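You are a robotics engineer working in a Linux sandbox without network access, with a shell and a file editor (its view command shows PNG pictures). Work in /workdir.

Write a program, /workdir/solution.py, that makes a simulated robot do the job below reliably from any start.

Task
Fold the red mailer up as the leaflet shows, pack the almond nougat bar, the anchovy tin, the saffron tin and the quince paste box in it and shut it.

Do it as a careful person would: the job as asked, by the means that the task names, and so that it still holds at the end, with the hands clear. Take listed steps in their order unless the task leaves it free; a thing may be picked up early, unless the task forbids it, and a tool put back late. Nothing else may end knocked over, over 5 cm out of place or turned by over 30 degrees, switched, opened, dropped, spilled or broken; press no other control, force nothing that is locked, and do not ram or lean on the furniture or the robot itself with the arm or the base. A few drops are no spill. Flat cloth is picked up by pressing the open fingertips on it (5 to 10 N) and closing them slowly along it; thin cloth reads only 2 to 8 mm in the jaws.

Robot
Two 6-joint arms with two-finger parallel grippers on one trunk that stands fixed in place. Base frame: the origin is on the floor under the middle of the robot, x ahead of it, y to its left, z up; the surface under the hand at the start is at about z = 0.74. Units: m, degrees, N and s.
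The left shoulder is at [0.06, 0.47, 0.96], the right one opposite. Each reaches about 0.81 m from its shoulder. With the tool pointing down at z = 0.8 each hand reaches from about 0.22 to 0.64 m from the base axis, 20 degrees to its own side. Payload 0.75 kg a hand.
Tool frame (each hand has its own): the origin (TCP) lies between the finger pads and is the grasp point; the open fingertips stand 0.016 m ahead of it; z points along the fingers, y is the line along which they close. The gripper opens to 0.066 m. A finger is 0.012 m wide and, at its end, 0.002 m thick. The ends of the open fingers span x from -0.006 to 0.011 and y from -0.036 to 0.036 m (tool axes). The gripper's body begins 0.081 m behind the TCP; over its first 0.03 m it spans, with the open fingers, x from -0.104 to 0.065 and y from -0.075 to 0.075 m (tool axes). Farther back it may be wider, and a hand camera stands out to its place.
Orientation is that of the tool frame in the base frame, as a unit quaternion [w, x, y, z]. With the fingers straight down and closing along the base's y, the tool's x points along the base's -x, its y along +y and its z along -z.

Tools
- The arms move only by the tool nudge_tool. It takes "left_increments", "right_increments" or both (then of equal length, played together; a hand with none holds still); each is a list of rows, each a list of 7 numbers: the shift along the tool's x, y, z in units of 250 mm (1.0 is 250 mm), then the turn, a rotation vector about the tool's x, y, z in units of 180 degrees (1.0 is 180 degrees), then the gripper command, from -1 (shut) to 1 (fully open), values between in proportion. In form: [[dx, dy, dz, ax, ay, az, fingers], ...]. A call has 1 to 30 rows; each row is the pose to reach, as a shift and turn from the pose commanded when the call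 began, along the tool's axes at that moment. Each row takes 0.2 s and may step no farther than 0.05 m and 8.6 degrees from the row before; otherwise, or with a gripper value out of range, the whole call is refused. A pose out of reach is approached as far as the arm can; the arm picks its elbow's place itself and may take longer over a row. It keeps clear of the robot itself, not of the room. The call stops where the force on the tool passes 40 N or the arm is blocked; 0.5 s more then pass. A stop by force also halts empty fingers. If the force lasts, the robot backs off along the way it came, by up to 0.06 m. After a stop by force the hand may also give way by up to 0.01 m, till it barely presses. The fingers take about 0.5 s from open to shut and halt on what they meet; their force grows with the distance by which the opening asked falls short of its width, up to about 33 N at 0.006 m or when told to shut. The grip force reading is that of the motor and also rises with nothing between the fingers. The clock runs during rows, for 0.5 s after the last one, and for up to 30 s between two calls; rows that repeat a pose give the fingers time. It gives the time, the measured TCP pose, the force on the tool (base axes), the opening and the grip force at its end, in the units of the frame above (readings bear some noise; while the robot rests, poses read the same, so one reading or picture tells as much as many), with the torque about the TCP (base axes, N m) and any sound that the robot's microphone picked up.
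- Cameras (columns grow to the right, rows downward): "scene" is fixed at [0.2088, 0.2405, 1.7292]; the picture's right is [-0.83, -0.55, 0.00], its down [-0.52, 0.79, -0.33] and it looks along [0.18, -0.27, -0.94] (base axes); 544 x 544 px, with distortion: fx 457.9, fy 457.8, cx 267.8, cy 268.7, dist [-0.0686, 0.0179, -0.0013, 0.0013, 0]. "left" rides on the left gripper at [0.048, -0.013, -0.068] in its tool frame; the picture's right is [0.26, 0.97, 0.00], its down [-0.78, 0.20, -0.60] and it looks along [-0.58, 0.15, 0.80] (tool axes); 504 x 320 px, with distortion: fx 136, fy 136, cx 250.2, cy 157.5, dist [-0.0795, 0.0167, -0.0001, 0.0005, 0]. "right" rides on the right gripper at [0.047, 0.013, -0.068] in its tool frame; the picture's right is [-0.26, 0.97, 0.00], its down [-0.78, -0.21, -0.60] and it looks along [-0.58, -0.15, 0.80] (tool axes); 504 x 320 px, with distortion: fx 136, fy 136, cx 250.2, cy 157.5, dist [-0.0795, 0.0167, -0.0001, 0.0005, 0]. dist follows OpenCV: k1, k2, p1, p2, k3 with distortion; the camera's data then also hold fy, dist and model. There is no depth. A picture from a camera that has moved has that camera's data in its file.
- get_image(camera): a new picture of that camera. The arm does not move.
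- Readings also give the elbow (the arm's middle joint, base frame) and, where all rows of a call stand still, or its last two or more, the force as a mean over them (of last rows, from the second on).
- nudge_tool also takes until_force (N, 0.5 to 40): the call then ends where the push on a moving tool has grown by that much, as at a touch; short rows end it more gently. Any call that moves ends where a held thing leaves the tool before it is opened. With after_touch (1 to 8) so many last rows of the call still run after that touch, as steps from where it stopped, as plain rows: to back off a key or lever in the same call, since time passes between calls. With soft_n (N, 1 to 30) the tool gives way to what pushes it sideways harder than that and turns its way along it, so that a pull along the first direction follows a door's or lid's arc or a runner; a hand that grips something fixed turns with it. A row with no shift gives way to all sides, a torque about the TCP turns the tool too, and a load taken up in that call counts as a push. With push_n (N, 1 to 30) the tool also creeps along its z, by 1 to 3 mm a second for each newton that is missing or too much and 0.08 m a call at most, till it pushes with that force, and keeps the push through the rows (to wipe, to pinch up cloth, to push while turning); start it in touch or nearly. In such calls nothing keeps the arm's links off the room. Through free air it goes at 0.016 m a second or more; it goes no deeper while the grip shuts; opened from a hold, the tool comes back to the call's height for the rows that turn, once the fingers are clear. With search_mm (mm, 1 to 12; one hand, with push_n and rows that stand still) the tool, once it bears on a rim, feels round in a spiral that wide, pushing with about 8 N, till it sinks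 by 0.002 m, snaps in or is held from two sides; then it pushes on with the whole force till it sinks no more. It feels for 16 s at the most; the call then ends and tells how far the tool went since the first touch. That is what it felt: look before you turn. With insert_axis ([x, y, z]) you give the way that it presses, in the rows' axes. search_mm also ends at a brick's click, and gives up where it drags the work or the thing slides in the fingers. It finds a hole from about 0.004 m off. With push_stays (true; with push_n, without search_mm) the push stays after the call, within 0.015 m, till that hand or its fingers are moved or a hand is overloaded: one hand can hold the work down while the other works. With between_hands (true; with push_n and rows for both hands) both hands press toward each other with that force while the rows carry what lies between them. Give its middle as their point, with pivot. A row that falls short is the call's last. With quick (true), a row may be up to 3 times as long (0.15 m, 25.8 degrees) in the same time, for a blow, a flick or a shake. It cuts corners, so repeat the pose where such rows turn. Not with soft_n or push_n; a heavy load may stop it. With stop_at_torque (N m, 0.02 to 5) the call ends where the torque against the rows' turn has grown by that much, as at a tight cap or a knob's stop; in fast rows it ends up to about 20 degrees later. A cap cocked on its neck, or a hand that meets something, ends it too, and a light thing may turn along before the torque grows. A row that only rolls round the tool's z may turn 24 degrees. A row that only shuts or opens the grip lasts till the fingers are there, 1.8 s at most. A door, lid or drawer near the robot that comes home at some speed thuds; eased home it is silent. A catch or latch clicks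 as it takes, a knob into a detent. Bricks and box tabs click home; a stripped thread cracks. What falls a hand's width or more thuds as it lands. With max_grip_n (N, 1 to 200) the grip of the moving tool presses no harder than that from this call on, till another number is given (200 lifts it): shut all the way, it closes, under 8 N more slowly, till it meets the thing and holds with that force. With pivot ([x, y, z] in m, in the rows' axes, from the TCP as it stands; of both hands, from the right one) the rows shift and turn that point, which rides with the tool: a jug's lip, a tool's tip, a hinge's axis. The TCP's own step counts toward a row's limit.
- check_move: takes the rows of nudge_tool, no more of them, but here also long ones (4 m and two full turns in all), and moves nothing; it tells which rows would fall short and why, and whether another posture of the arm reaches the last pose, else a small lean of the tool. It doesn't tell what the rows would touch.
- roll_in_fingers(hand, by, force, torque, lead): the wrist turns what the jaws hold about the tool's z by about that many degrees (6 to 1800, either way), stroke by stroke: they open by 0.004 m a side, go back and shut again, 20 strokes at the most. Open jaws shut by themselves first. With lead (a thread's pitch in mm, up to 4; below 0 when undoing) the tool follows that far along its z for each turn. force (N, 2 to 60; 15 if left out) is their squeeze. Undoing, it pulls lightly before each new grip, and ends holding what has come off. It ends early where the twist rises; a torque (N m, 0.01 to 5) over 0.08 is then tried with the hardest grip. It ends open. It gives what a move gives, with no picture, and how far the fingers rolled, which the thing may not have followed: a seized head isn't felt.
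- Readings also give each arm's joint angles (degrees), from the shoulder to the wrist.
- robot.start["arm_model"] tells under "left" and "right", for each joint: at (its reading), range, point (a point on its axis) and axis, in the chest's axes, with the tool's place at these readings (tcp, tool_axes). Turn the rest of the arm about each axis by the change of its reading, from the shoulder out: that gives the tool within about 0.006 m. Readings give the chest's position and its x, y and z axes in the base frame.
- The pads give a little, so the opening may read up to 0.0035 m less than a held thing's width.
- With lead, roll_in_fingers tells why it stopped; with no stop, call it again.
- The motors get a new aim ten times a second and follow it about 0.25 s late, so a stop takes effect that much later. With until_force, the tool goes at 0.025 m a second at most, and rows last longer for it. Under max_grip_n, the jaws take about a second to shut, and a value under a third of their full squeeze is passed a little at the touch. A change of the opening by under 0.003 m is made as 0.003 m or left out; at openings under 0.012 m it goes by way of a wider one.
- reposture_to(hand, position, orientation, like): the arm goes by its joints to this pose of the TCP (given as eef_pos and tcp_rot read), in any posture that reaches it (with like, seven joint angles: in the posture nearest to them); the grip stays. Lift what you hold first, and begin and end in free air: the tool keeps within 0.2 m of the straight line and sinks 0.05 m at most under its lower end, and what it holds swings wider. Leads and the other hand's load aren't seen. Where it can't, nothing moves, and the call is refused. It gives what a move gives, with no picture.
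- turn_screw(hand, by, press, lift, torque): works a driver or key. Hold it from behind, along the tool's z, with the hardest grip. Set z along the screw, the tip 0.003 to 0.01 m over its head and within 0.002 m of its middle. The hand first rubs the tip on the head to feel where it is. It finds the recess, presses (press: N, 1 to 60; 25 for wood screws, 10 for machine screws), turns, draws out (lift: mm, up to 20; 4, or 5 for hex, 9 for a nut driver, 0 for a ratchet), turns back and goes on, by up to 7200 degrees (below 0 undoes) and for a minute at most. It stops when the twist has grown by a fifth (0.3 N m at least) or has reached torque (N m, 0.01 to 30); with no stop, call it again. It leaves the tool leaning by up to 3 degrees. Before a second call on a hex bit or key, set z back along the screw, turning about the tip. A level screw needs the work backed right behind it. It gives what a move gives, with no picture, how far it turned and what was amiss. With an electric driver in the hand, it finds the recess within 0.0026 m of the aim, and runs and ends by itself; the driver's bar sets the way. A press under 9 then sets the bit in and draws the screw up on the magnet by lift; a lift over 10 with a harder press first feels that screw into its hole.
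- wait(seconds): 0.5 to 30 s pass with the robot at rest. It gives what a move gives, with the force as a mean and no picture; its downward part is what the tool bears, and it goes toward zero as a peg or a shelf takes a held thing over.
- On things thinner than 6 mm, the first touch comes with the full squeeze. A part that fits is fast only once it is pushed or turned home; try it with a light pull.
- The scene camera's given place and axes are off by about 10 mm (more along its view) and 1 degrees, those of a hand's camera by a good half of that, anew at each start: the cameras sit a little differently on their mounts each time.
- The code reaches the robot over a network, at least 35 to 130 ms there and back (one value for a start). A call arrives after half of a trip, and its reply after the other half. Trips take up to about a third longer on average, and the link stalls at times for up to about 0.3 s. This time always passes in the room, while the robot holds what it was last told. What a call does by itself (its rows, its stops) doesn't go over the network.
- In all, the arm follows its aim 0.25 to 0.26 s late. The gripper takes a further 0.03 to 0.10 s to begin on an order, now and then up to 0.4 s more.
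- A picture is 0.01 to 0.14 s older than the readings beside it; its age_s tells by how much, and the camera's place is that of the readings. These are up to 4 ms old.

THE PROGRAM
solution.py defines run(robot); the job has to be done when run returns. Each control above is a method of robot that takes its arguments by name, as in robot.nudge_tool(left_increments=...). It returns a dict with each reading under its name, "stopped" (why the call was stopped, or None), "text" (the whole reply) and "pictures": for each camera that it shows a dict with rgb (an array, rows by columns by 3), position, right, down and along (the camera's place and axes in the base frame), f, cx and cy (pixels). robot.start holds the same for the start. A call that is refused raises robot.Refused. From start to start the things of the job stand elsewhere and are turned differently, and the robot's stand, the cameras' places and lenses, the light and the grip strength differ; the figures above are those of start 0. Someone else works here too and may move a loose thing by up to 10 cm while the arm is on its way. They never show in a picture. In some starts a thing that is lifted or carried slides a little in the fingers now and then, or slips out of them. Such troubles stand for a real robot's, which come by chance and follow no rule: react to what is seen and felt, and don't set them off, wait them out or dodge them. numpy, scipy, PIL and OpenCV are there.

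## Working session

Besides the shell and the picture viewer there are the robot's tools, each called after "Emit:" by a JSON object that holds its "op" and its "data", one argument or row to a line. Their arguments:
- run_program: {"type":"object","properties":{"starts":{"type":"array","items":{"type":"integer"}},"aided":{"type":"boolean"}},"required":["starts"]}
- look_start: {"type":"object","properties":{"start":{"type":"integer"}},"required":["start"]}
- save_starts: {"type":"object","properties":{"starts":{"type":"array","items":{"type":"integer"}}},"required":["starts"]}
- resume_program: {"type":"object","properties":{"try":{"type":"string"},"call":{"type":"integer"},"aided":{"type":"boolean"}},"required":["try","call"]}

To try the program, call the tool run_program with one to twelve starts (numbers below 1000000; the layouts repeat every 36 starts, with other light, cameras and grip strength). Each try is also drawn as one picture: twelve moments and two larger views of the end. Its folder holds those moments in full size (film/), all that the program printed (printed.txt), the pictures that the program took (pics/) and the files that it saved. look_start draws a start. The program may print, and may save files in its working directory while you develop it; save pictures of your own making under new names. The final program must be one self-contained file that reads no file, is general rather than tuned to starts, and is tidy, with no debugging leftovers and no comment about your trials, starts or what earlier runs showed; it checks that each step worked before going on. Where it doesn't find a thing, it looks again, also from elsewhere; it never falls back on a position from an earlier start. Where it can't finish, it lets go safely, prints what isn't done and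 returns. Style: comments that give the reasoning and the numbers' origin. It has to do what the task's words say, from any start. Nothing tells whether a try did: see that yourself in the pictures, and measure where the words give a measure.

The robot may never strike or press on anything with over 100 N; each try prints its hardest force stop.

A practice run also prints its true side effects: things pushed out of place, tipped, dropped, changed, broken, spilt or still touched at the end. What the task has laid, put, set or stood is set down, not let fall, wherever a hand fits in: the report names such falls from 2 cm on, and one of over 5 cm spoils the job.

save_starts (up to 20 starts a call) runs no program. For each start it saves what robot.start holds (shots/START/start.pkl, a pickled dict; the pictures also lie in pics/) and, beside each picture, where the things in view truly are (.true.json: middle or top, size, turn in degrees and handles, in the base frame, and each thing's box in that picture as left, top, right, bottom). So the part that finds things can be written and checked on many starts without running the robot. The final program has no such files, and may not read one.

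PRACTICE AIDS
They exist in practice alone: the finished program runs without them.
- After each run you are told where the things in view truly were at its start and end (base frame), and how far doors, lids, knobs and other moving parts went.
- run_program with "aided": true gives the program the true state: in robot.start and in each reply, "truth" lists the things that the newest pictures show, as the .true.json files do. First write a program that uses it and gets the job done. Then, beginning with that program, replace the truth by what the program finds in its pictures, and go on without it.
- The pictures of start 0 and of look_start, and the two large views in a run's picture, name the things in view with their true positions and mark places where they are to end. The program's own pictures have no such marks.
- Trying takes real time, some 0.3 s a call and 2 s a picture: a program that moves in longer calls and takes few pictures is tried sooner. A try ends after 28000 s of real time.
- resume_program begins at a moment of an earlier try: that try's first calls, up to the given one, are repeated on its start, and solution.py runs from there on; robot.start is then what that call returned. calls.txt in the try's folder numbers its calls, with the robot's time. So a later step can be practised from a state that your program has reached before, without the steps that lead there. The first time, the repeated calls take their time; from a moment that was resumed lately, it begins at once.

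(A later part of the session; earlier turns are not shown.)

View /workdir/v/m0.png

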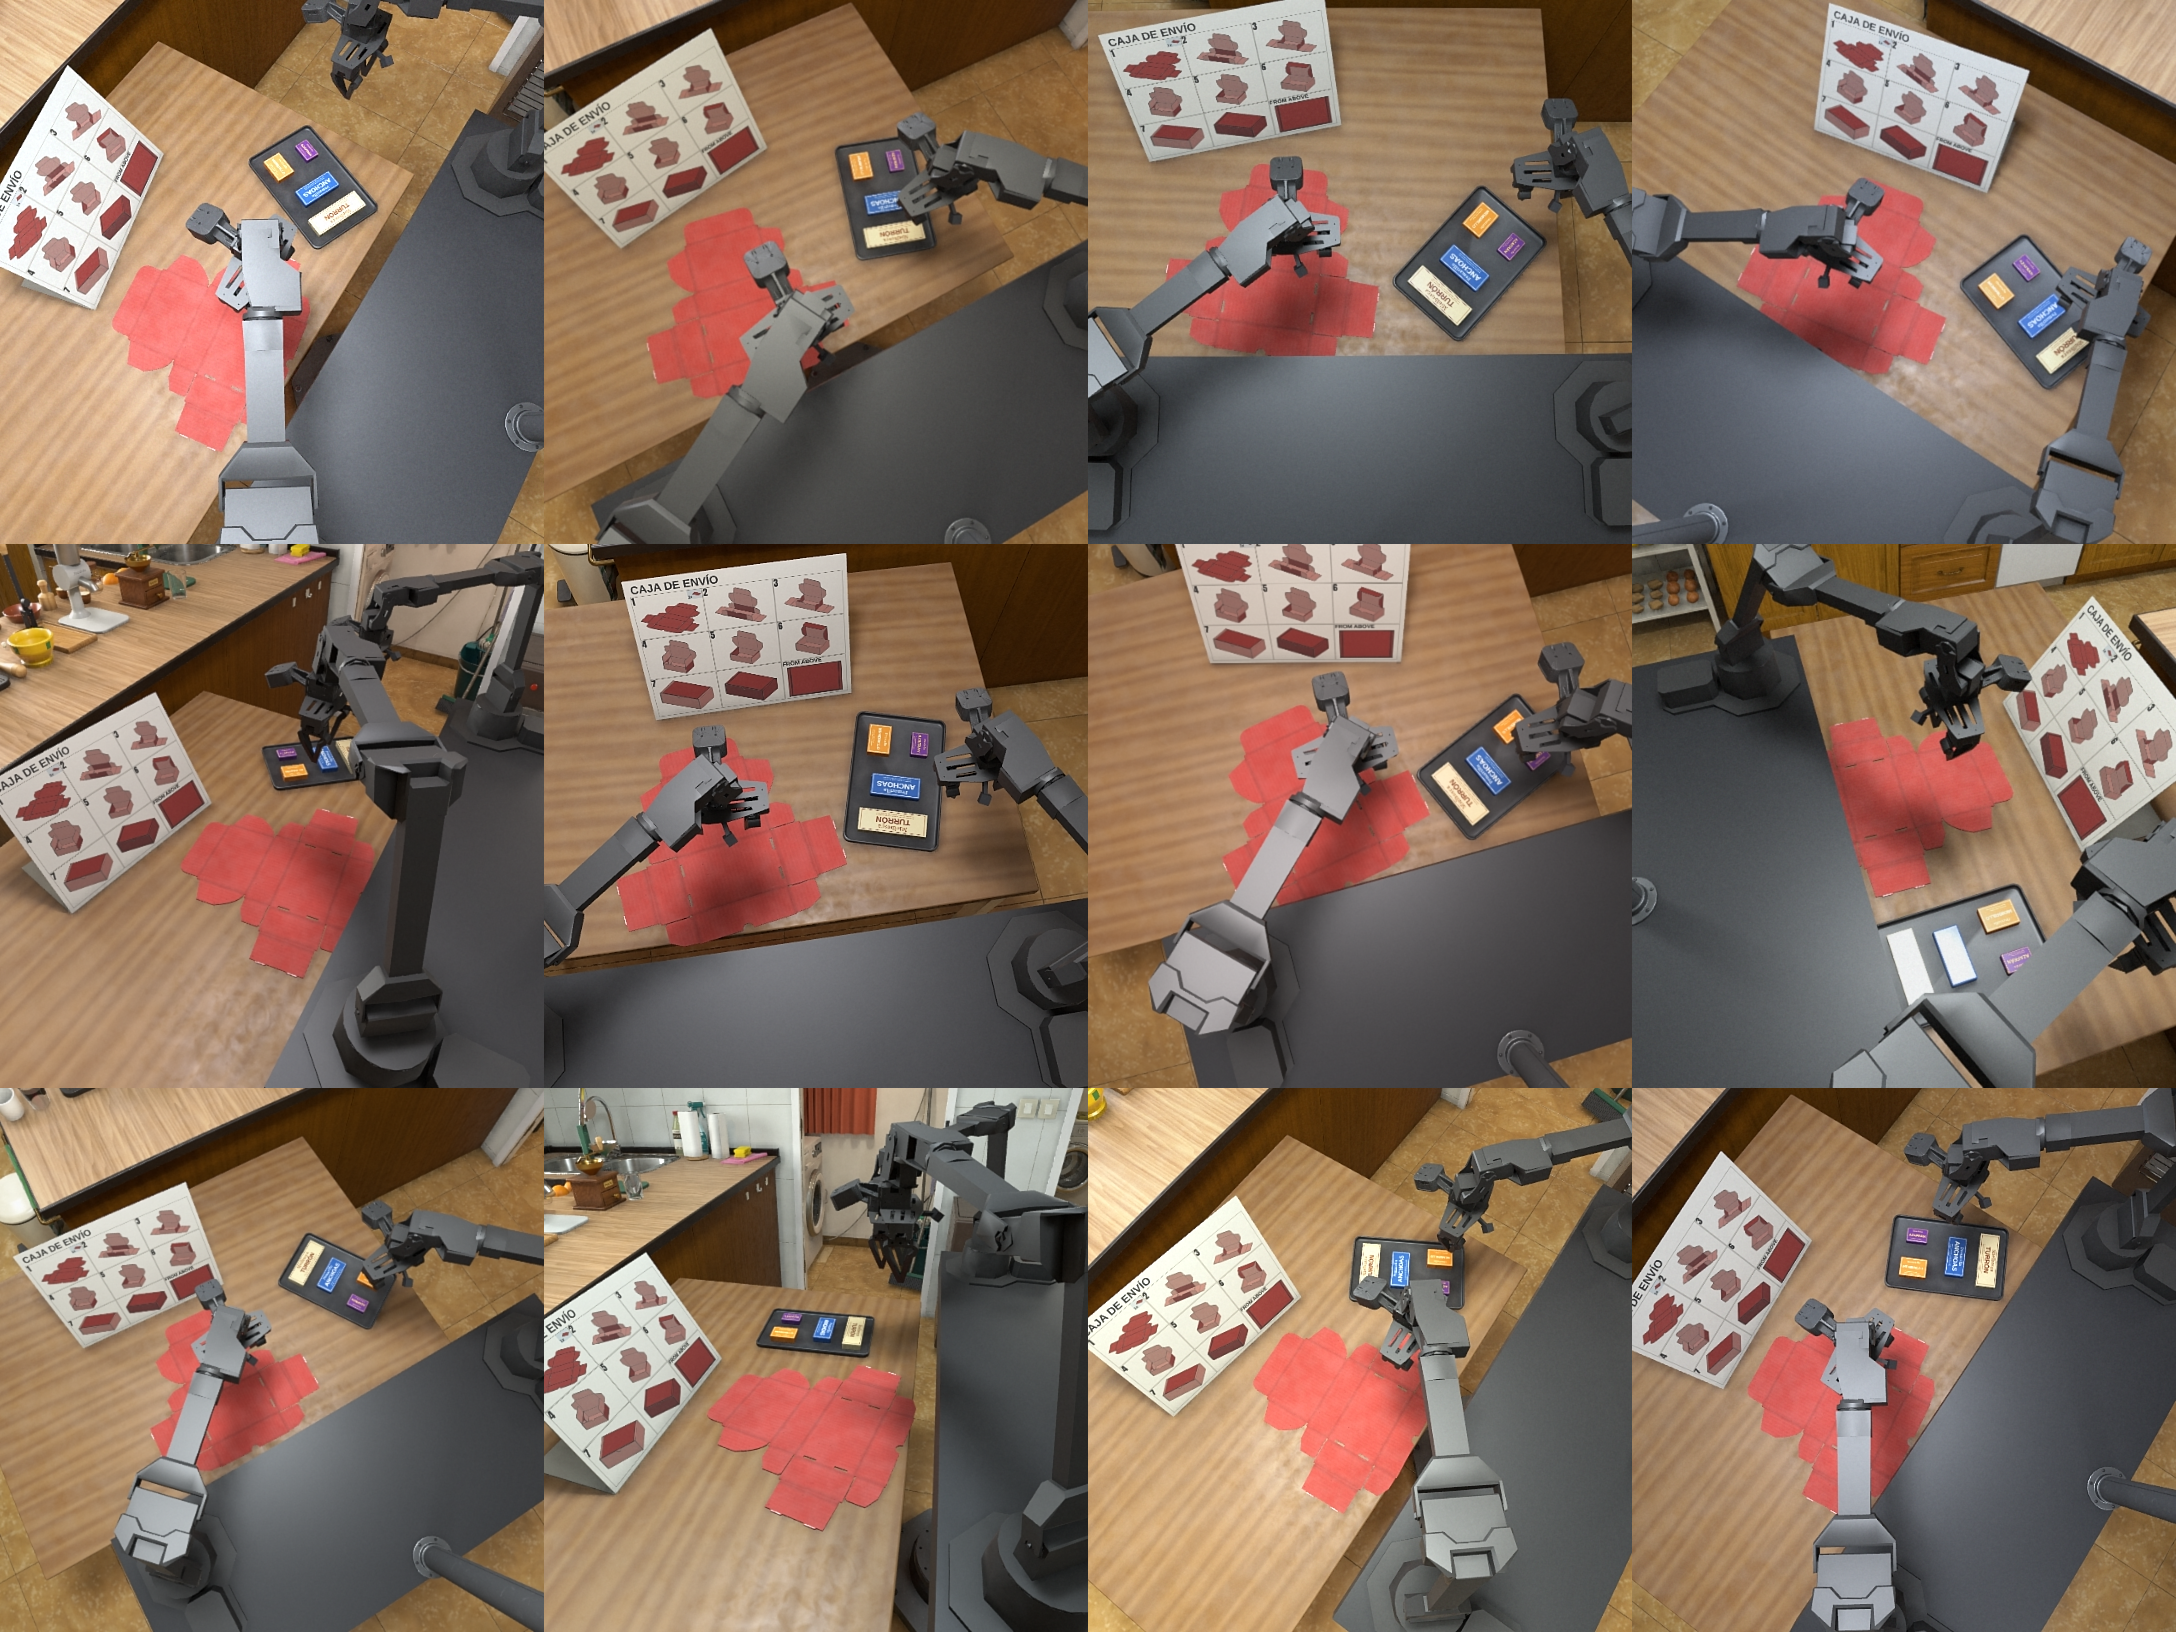

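View /workdir/v/m1.png

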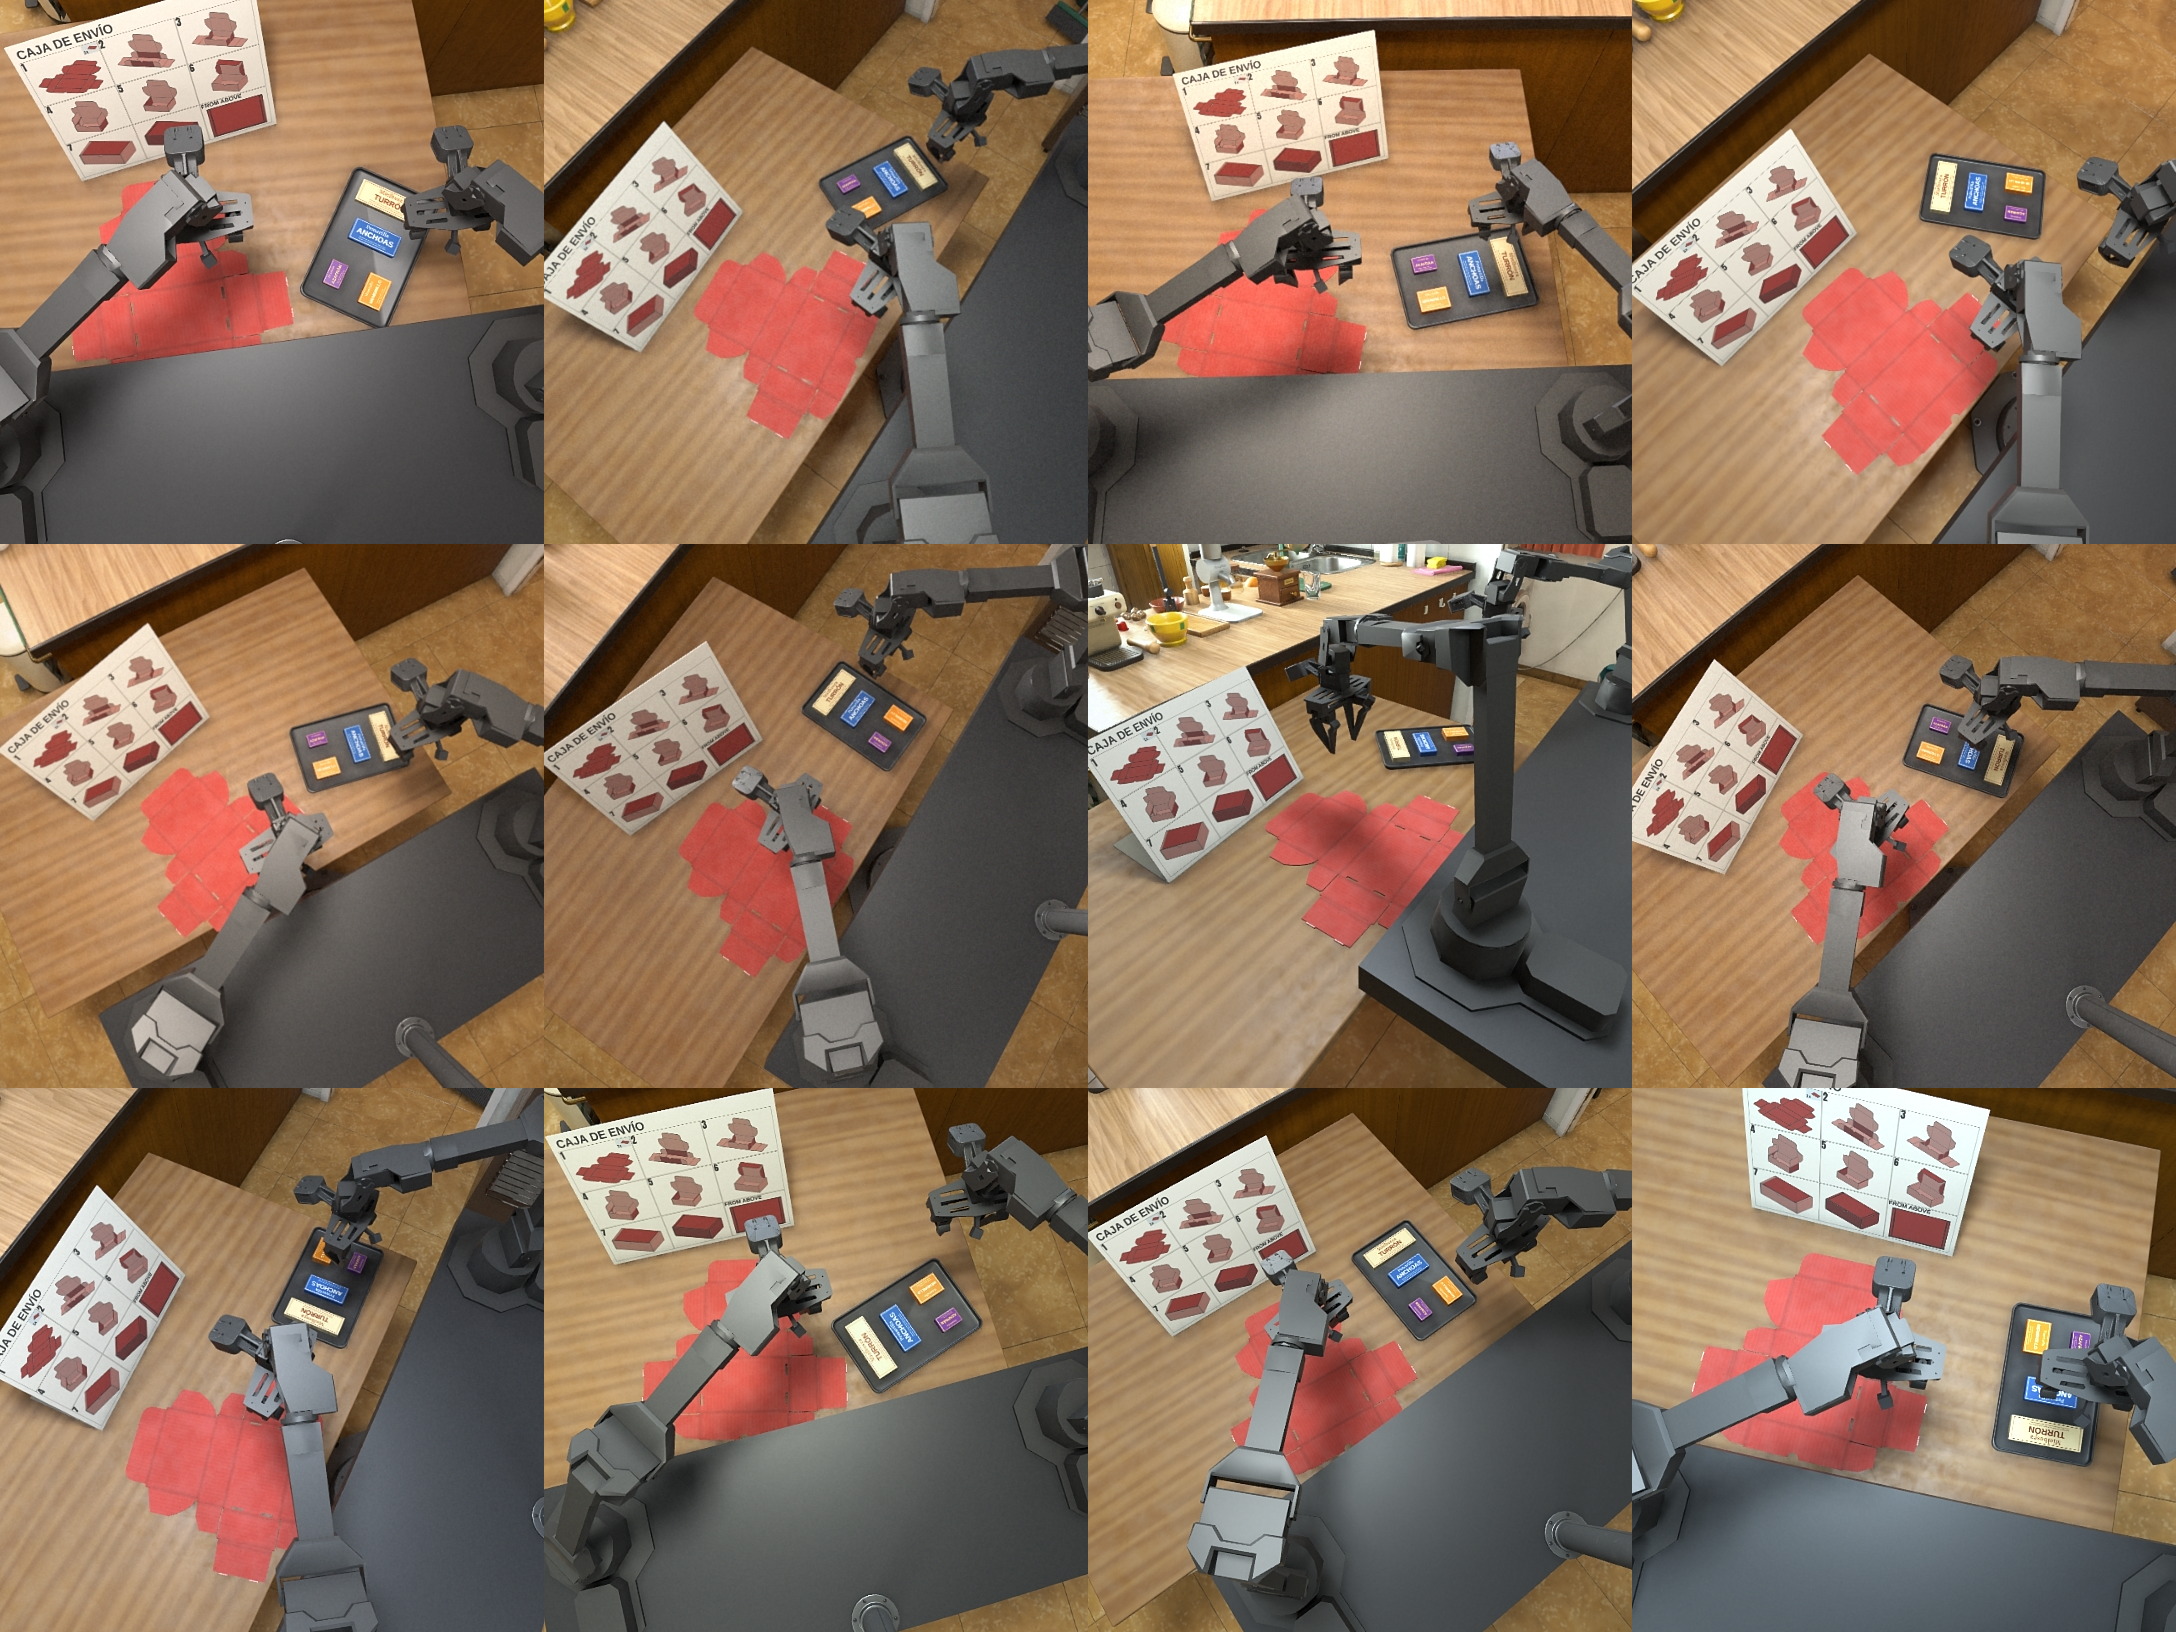

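View /workdir/v/m2.png

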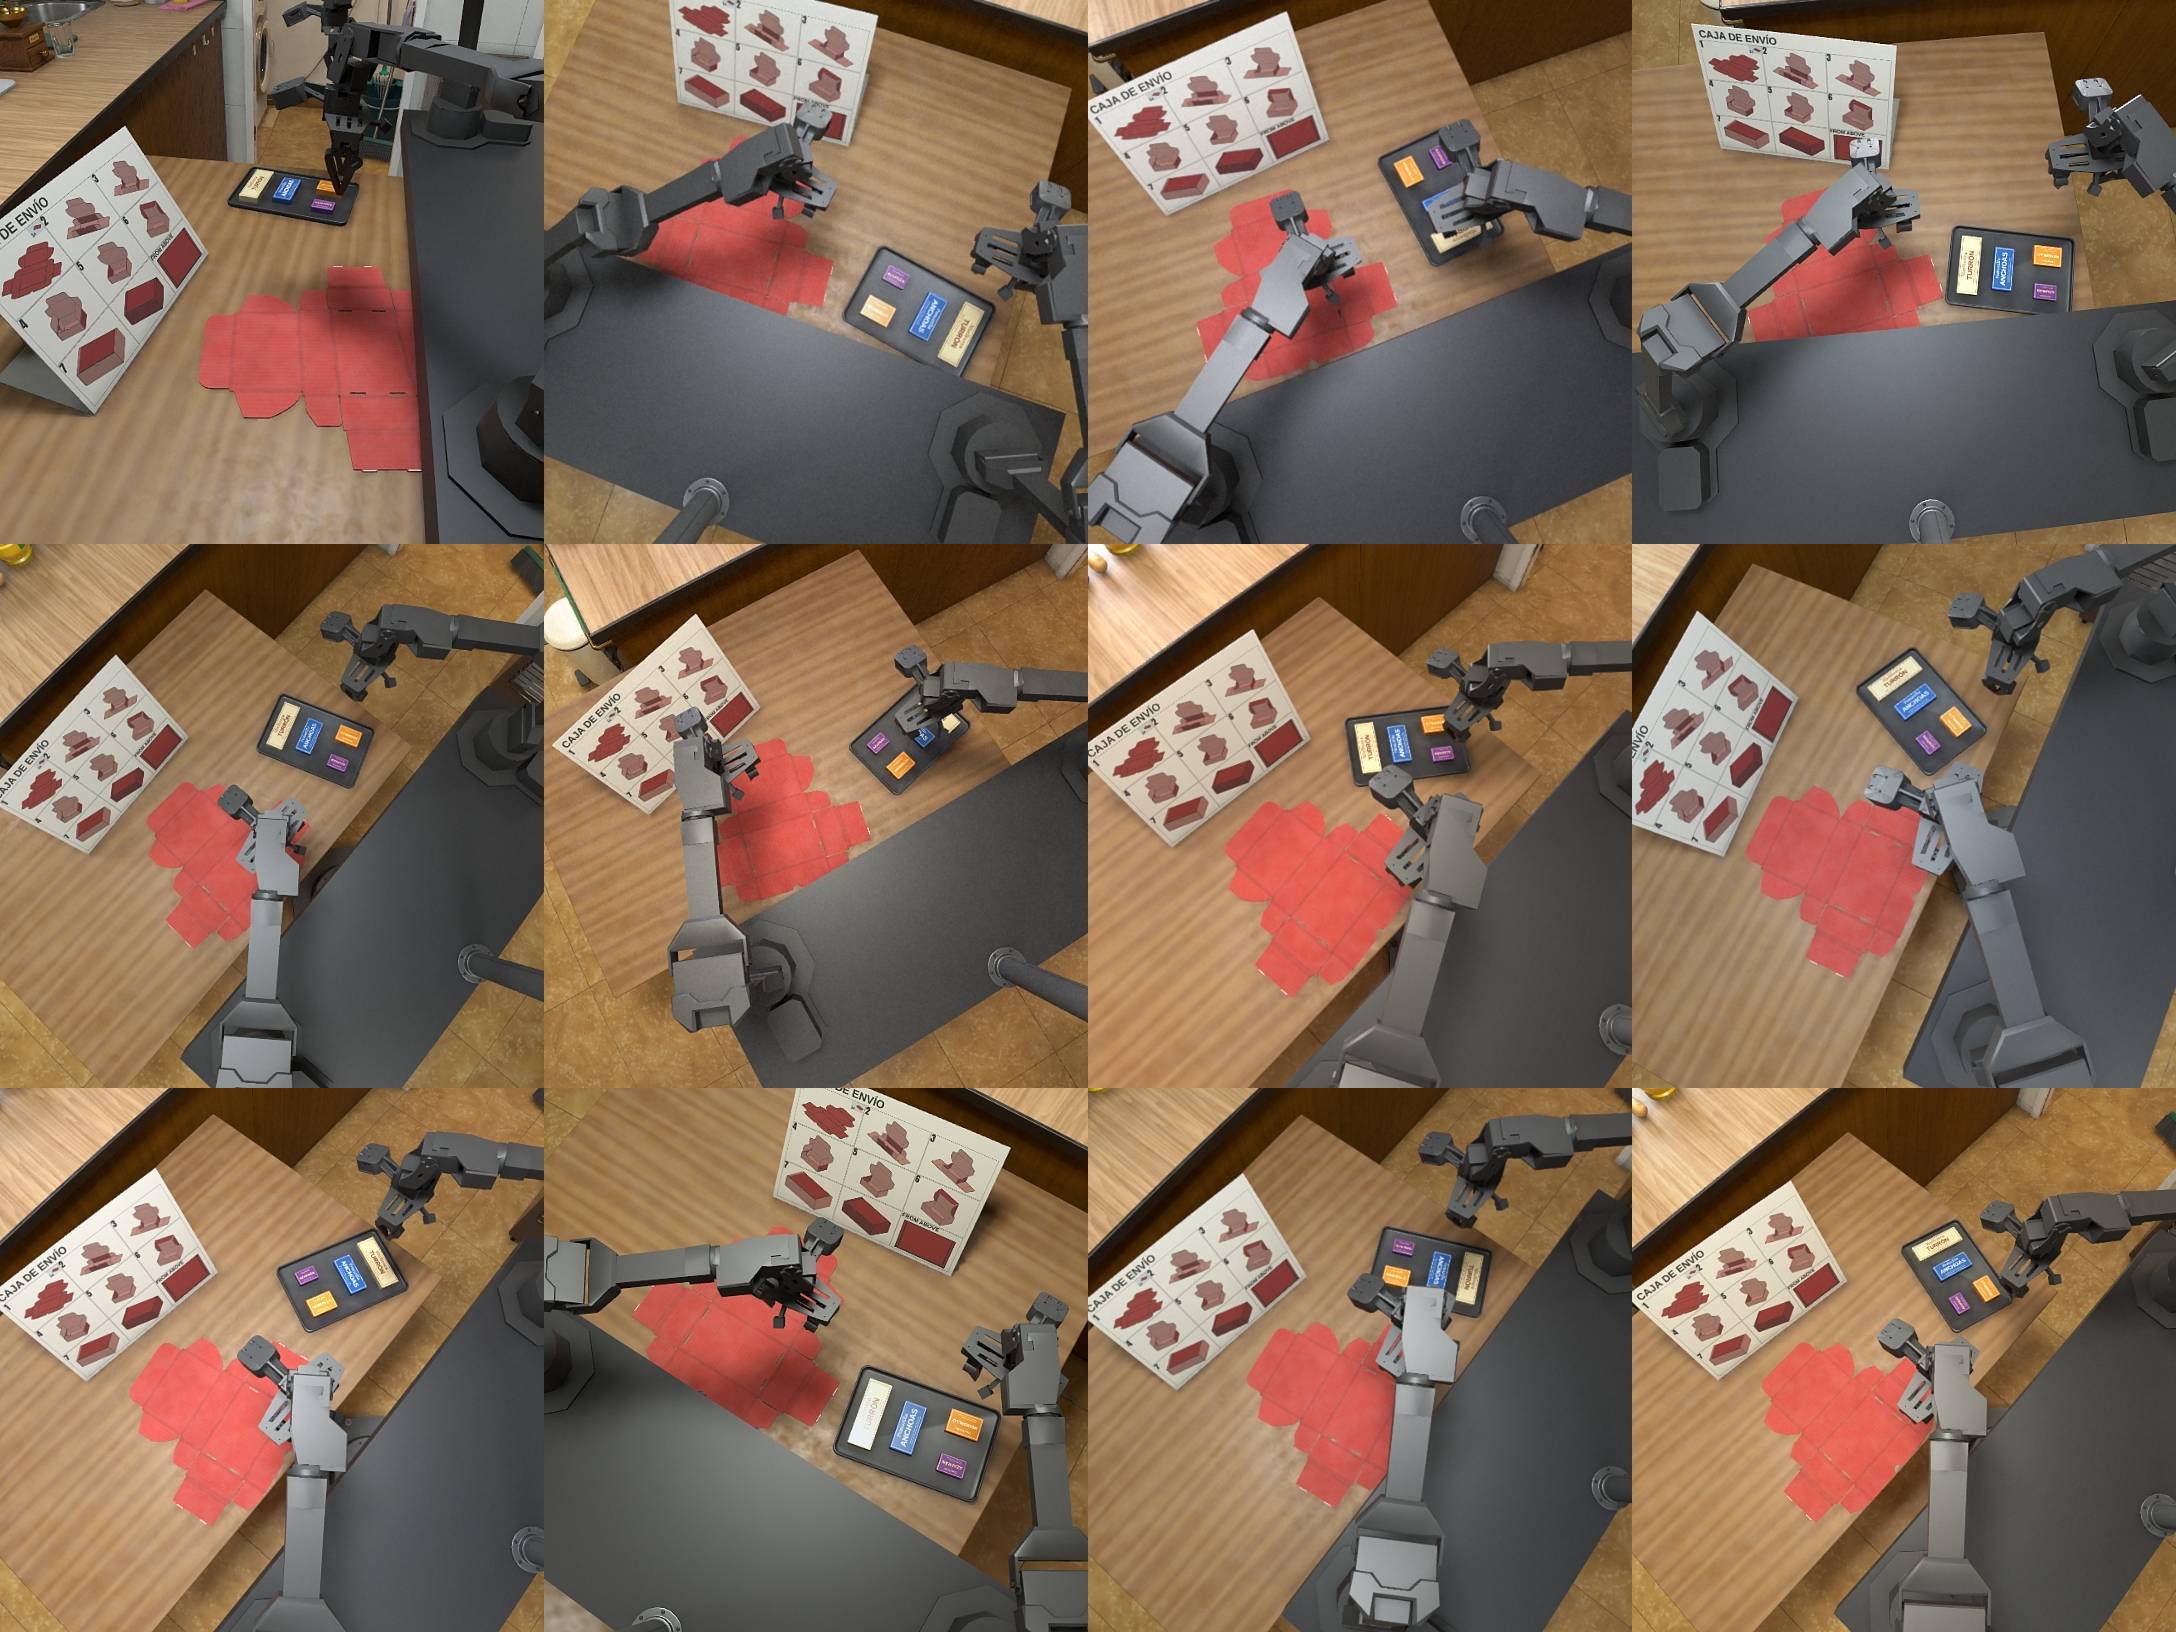

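```bash
cd /workdir; python3 -c "
import cv2,numpy as np
im=cv2.imread('shots/5/pics/000_scene.png')
src=np.float32([[77,37],[303,9],[308,150],[112,175]])
W,H=1500,1100
M=cv2.getPerspectiveTransform(src,np.float32([[0,0],[W,0],[W,H],[0,H]]))
cv2.imwrite('v/leaf.png',cv2.warpPerspective(im,M,(W,H),flags=cv2.INTER_CUBIC))
"
python3 - <<'E'
import json,numpy as np,collections
np.set_printoptions(precision=4,suppress=True)
D=collections.defaultdict(list)
for s in range(36):
    T={}
    for c in ['scene','left','right']:
        for t in json.load(open(f'/workdir/shots/{s}/pics/000_{c}.true.json'))['things']: T[t['name']]=t
    m=T['red mailer'];c=np.array(m['centre']);
    # yaw from two pivots far apart
    y=np.radians(m['yaw']+90)
    R=np.array([[np.cos(y),-np.sin(y),0],[np.sin(y),np.cos(y),0],[0,0,1]])
    for n,t in T.items():
        if 'mailer' in n:
            for k in ('centre','pivot','top'):
                if k in t: D[n,k].append((np.array(t[k])-c)@R)
            if 'handles' in t: D[n,'h'].append((np.array(t['handles'][0])-c)@R)
            if 'axis' in t: D[n,'ax'].append(np.array(t['axis'])@R)
            if 'shut_open' in t: D[n,'so'].append(t['shut_open']+[t['now']])
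        if 'size' in t: D[n,'size'].append((t['size']+[0])[:3])
for k in sorted(D):
    a=np.array(D[k]); print(k,len(a),a.mean(0),a.std(0))
E
```

```text
('almond nougat bar', 'size') 36 [0.135 0.046 0.017] [0. 0. 0.]
('anchovy tin', 'size') 36 [0.1   0.046 0.017] [0. 0. 0.]
('black treats tray', 'size') 33 [0.19  0.29  0.013] [0. 0. 0.]
('quince paste box', 'size') 36 [0.064 0.046 0.017] [0. 0. 0.]
('red mailer', 'centre') 36 [0. 0. 0.] [0. 0. 0.]
('red mailer', 'size') 36 [0.196 0.118 0.003] [0. 0. 0.]
('red mailer back wall', 'ax') 36 [ 0.0003 -1.0006  0.    ] [0.0057 0.0025 0.    ]
('red mailer back wall', 'centre') 36 [ 0.0883 -0.      0.    ] [0.0003 0.0006 0.    ]
('red mailer back wall', 'pivot') 36 [ 0.0591 -0.      0.    ] [0.0004 0.0006 0.    ]
('red mailer back wall', 'so') 36 [90.  0.  0.] [0. 0. 0.]
('red mailer front wall', 'ax') 30 [-0.0003  1.0006  0.    ] [0.0053 0.0025 0.    ]
('red mailer front wall', 'centre') 30 [-0.0876 -0.0001  0.    ] [0.0004 0.0005 0.    ]
('red mailer front wall', 'pivot') 30 [-0.059   0.0002  0.    ] [0.0003 0.0004 0.    ]
('red mailer front wall', 'so') 30 [90.  0.  0.] [0. 0. 0.]
('red mailer inside', 'size') 36 [0.152 0.091 0.   ] [0. 0. 0.]
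('red mailer inside', 'top') 36 [0.0041 0.     0.002 ] [0.0001 0.0004 0.    ]
('red mailer left back ear', 'ax') 4 [ 1.0017 -0.0023  0.    ] [0.003  0.0063 0.    ]
('red mailer left back ear', 'centre') 4 [0.0871 0.1205 0.    ] [0.001  0.0008 0.    ]
('red mailer left back ear', 'h') 4 [0.0836 0.1416 0.    ] [0.001  0.0007 0.    ]
('red mailer left back ear', 'pivot') 4 [0.0889 0.0945 0.    ] [0.0007 0.0007 0.    ]
('red mailer left back ear', 'so') 4 [90.  0.  0.] [0. 0. 0.]
('red mailer left front ear', 'ax') 12 [0.9999 0.001  0.    ] [0.0027 0.0062 0.    ]
('red mailer left front ear', 'centre') 12 [-0.0867  0.121   0.    ] [0.0006 0.0005 0.    ]
('red mailer left front ear', 'h') 12 [-0.0827  0.1417  0.    ] [0.0008 0.0005 0.    ]
('red mailer left front ear', 'pivot') 12 [-0.0886  0.0948  0.    ] [0.0006 0.0004 0.    ]
('red mailer left front ear', 'so') 12 [90.  0.  0.] [0. 0. 0.]
('red mailer left lid wing', 'ax') 3 [ 1.0008 -0.0016  0.    ] [0.0029 0.0071 0.    ]
('red mailer left lid wing', 'centre') 3 [0.1758 0.1084 0.    ] [0.0007 0.0009 0.    ]
('red mailer left lid wing', 'h') 3 [0.1887 0.1279 0.    ] [0.0009 0.0012 0.    ]
('red mailer left lid wing', 'pivot') 3 [0.1732 0.0869 0.    ] [0.0005 0.0007 0.    ]
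('red mailer left lid wing', 'so') 3 [90.  0.  0.] [0. 0. 0.]
('red mailer left outer wall', 'ax') 12 [1.0002 0.0021 0.    ] [0.003  0.0066 0.    ]
('red mailer left outer wall', 'centre') 12 [0.0002 0.1276 0.    ] [0.0007 0.0005 0.    ]
('red mailer left outer wall', 'pivot') 12 [0.0003 0.0983 0.    ] [0.0006 0.0002 0.    ]
('red mailer left outer wall', 'so') 12 [90.  0.  0.] [0. 0. 0.]
('red mailer left wall top', 'ax') 1 [ 1.0043 -0.0114  0.    ] [0. 0. 0.]
('red mailer left wall top', 'centre') 1 [0.0018 0.1599 0.    ] [0. 0. 0.]
('red mailer left wall top', 'pivot') 1 [0.0017 0.1557 0.    ] [0. 0. 0.]
('red mailer left wall top', 'so') 1 [90.  0.  0.] [0. 0. 0.]
('red mailer lid', 'ax') 23 [-0.0004 -1.0012  0.    ] [0.0053 0.0021 0.    ]
('red mailer lid', 'centre') 23 [ 0.1744 -0.0002  0.    ] [0.0004 0.0009 0.    ]
('red mailer lid', 'pivot') 23 [ 0.117  -0.0001  0.    ] [0.0004 0.0006 0.    ]
('red mailer lid', 'so') 23 [90.  0.  0.] [0. 0. 0.]
('red mailer right back ear', 'ax') 35 [-1.0005 -0.0006  0.    ] [0.0024 0.0054 0.    ]
('red mailer right back ear', 'centre') 35 [ 0.0868 -0.121   0.    ] [0.0005 0.0006 0.    ]
('red mailer right back ear', 'h') 35 [ 0.0829 -0.1419  0.    ] [0.0008 0.0005 0.    ]
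('red mailer right back ear', 'pivot') 35 [ 0.0889 -0.0949  0.    ] [0.0005 0.0006 0.    ]
('red mailer right back ear', 'so') 35 [90.  0.  0.] [0. 0. 0.]
('red mailer right front ear', 'ax') 33 [-1.0006 -0.0005  0.    ] [0.0025 0.0055 0.    ]
('red mailer right front ear', 'centre') 33 [-0.0866 -0.1211  0.    ] [0.0005 0.0005 0.    ]
('red mailer right front ear', 'h') 33 [-0.0827 -0.1419  0.    ] [0.0007 0.0005 0.    ]
('red mailer right front ear', 'pivot') 33 [-0.0887 -0.0949  0.    ] [0.0004 0.0006 0.    ]
('red mailer right front ear', 'so') 33 [90.  0.  0.] [0. 0. 0.]
('red mailer right inner wall', 'ax') 34 [-1.0005 -0.0003  0.    ] [0.0025 0.0058 0.    ]
('red mailer right inner wall', 'centre') 34 [ 0.     -0.1917  0.    ] [0.0008 0.0004 0.    ]
('red mailer right inner wall', 'h') 34 [ 0.0001 -0.2123  0.    ] [0.0009 0.0004 0.    ]
('red mailer right inner wall', 'pivot') 34 [ 0.0001 -0.163   0.    ] [0.0008 0.0004 0.    ]
('red mailer right inner wall', 'so') 34 [90.  0.  0.] [0. 0. 0.]
('red mailer right lid wing', 'ax') 28 [-1.0009  0.0003  0.    ] [0.0023 0.0056 0.    ]
('red mailer right lid wing', 'centre') 28 [ 0.1756 -0.1084  0.    ] [0.0005 0.0008 0.    ]
('red mailer right lid wing', 'h') 28 [ 0.1883 -0.128   0.    ] [0.0006 0.001  0.    ]
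('red mailer right lid wing', 'pivot') 28 [ 0.1728 -0.0871  0.    ] [0.0005 0.0008 0.    ]
('red mailer right lid wing', 'so') 28 [90.  0.  0.] [0. 0. 0.]
('red mailer right outer wall', 'ax') 35 [-1.0005 -0.0006  0.    ] [0.0024 0.0054 0.    ]
('red mailer right outer wall', 'centre') 35 [ 0.0001 -0.1274  0.    ] [0.0006 0.0004 0.    ]
('red mailer right outer wall', 'pivot') 35 [ 0.0001 -0.0983  0.    ] [0.0005 0.0003 0.    ]
('red mailer right outer wall', 'so') 35 [90.  0.  0.] [0. 0. 0.]
('red mailer right wall top', 'ax') 35 [-1.0005 -0.0006  0.    ] [0.0024 0.0054 0.    ]
('red mailer right wall top', 'centre') 35 [ 0.0001 -0.1599  0.    ] [0.0008 0.0004 0.    ]
('red mailer right wall top', 'pivot') 35 [ 0.0001 -0.1563  0.    ] [0.0008 0.0004 0.    ]
('red mailer right wall top', 'so') 35 [90.  0.  0.] [0. 0. 0.]
('red mailer tuck flap', 'ax') 6 [ 0.0001 -1.001   0.    ] [0.0074 0.0024 0.    ]
('red mailer tuck flap', 'centre') 6 [0.2573 0.     0.    ] [0.0004 0.001  0.    ]
('red mailer tuck flap', 'h') 6 [ 0.275  -0.0001  0.    ] [0.0004 0.0011 0.    ]
('red mailer tuck flap', 'pivot') 6 [ 0.2316 -0.0001  0.    ] [0.0005 0.0009 0.    ]
('red mailer tuck flap', 'so') 6 [90.  0.  0.] [0. 0. 0.]
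('saffron tin', 'size') 36 [0.052 0.036 0.016] [0. 0. 0.]
```

View /workdir/v/leaf.png

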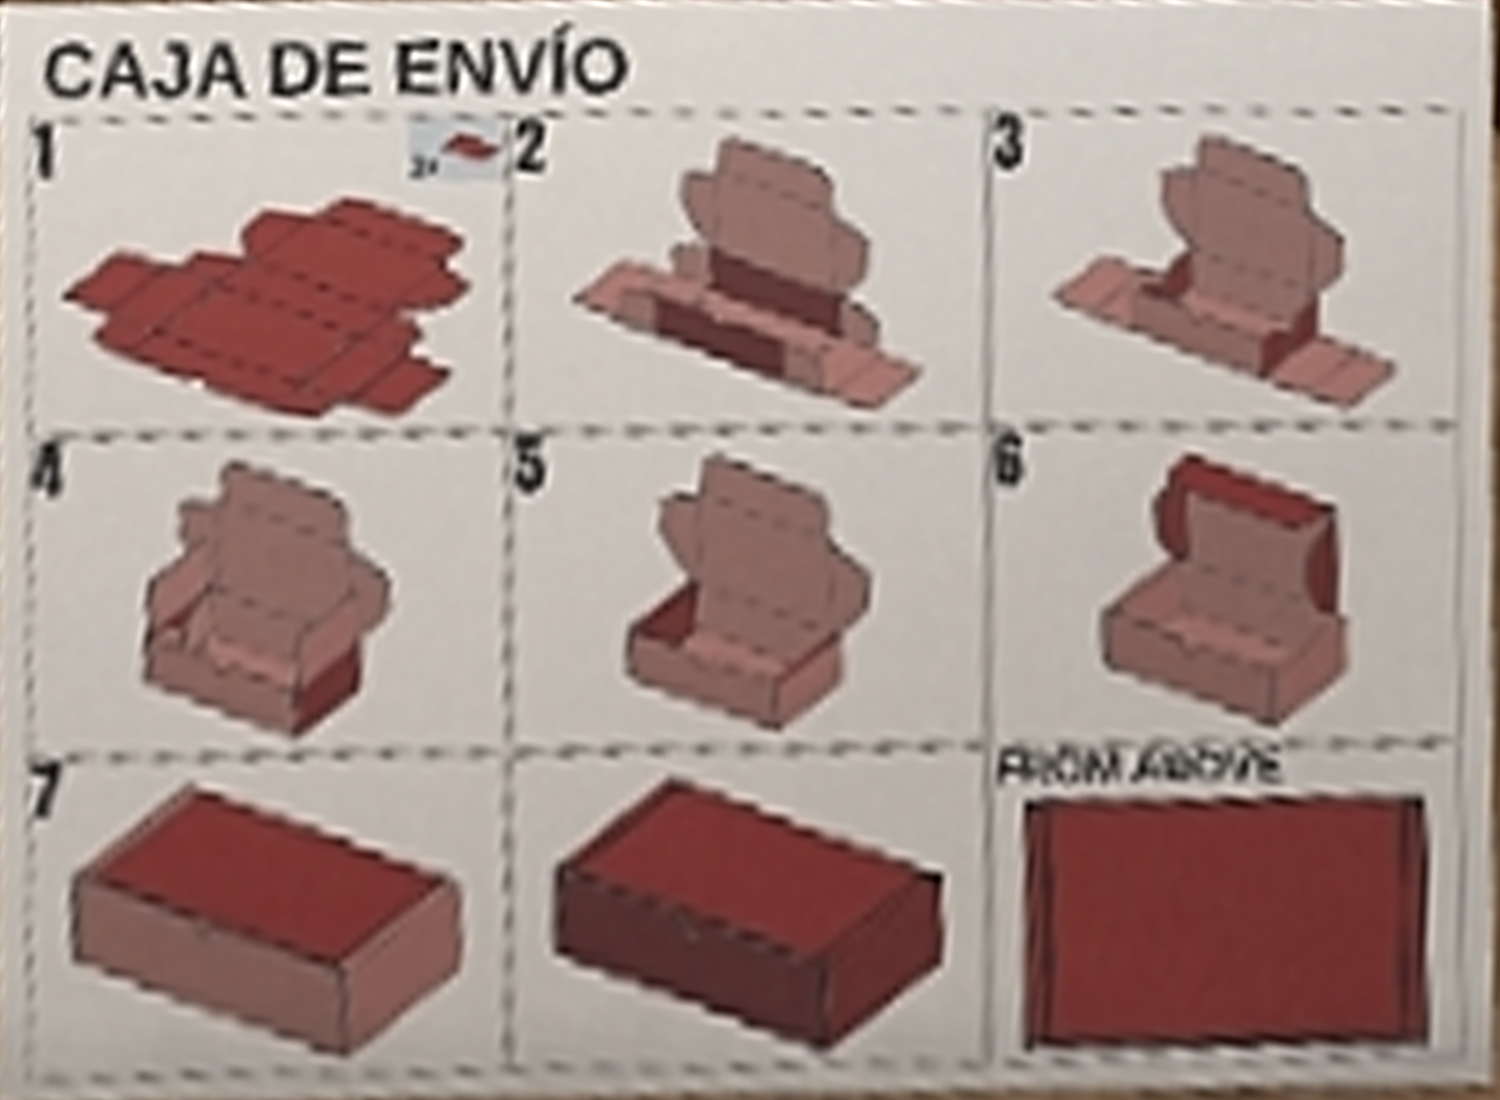

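```bash
cd /workdir; python3 -c "
import cv2,numpy as np
ims=[cv2.resize(cv2.imread(f'shots/{s}/pics/000_{c}.png'),None,fx=1.6,fy=1.6,interpolation=cv2.INTER_CUBIC) for s in (5,9) for c in ('left','right')]
cv2.imwrite('v/a.png',np.vstack([np.hstack(ims[:2]),np.hstack(ims[2:])]))
"
cat > solution.py <<'E'
import numpy as np, time
def run(robot):
    print([m for m in dir(robot) if not m.startswith('__')])
    r=robot.nudge_tool(left_increments=[[0,0.1*(i+1),0,0,0,0,1] for i in range(8)], right_increments=[[0,0,0,0,0,0,-1]]*8)
    print(r['text']); print(list(r.keys()), list(r['pictures'].keys()))
    r=robot.get_image(camera='scene'); print(r['text']); print(list(r.keys()), list(r['pictures'].keys()))
    r=robot.check_move(left_increments=[[0,0,1,0,0,0,1],[-1,-1,1,0,0,0,1],[-2,-1,1,0,0,0,1]]); print(r)
    r=robot.wait(seconds=1); print(r['text']); print(list(r.keys()), list(r['pictures'].keys()))
    r=robot.get_image(camera='right'); print(r['text']); print(list(r.keys()), list(r['pictures'].keys()))
    print(r.get('truth'))
E
```

```text
(no output)
```

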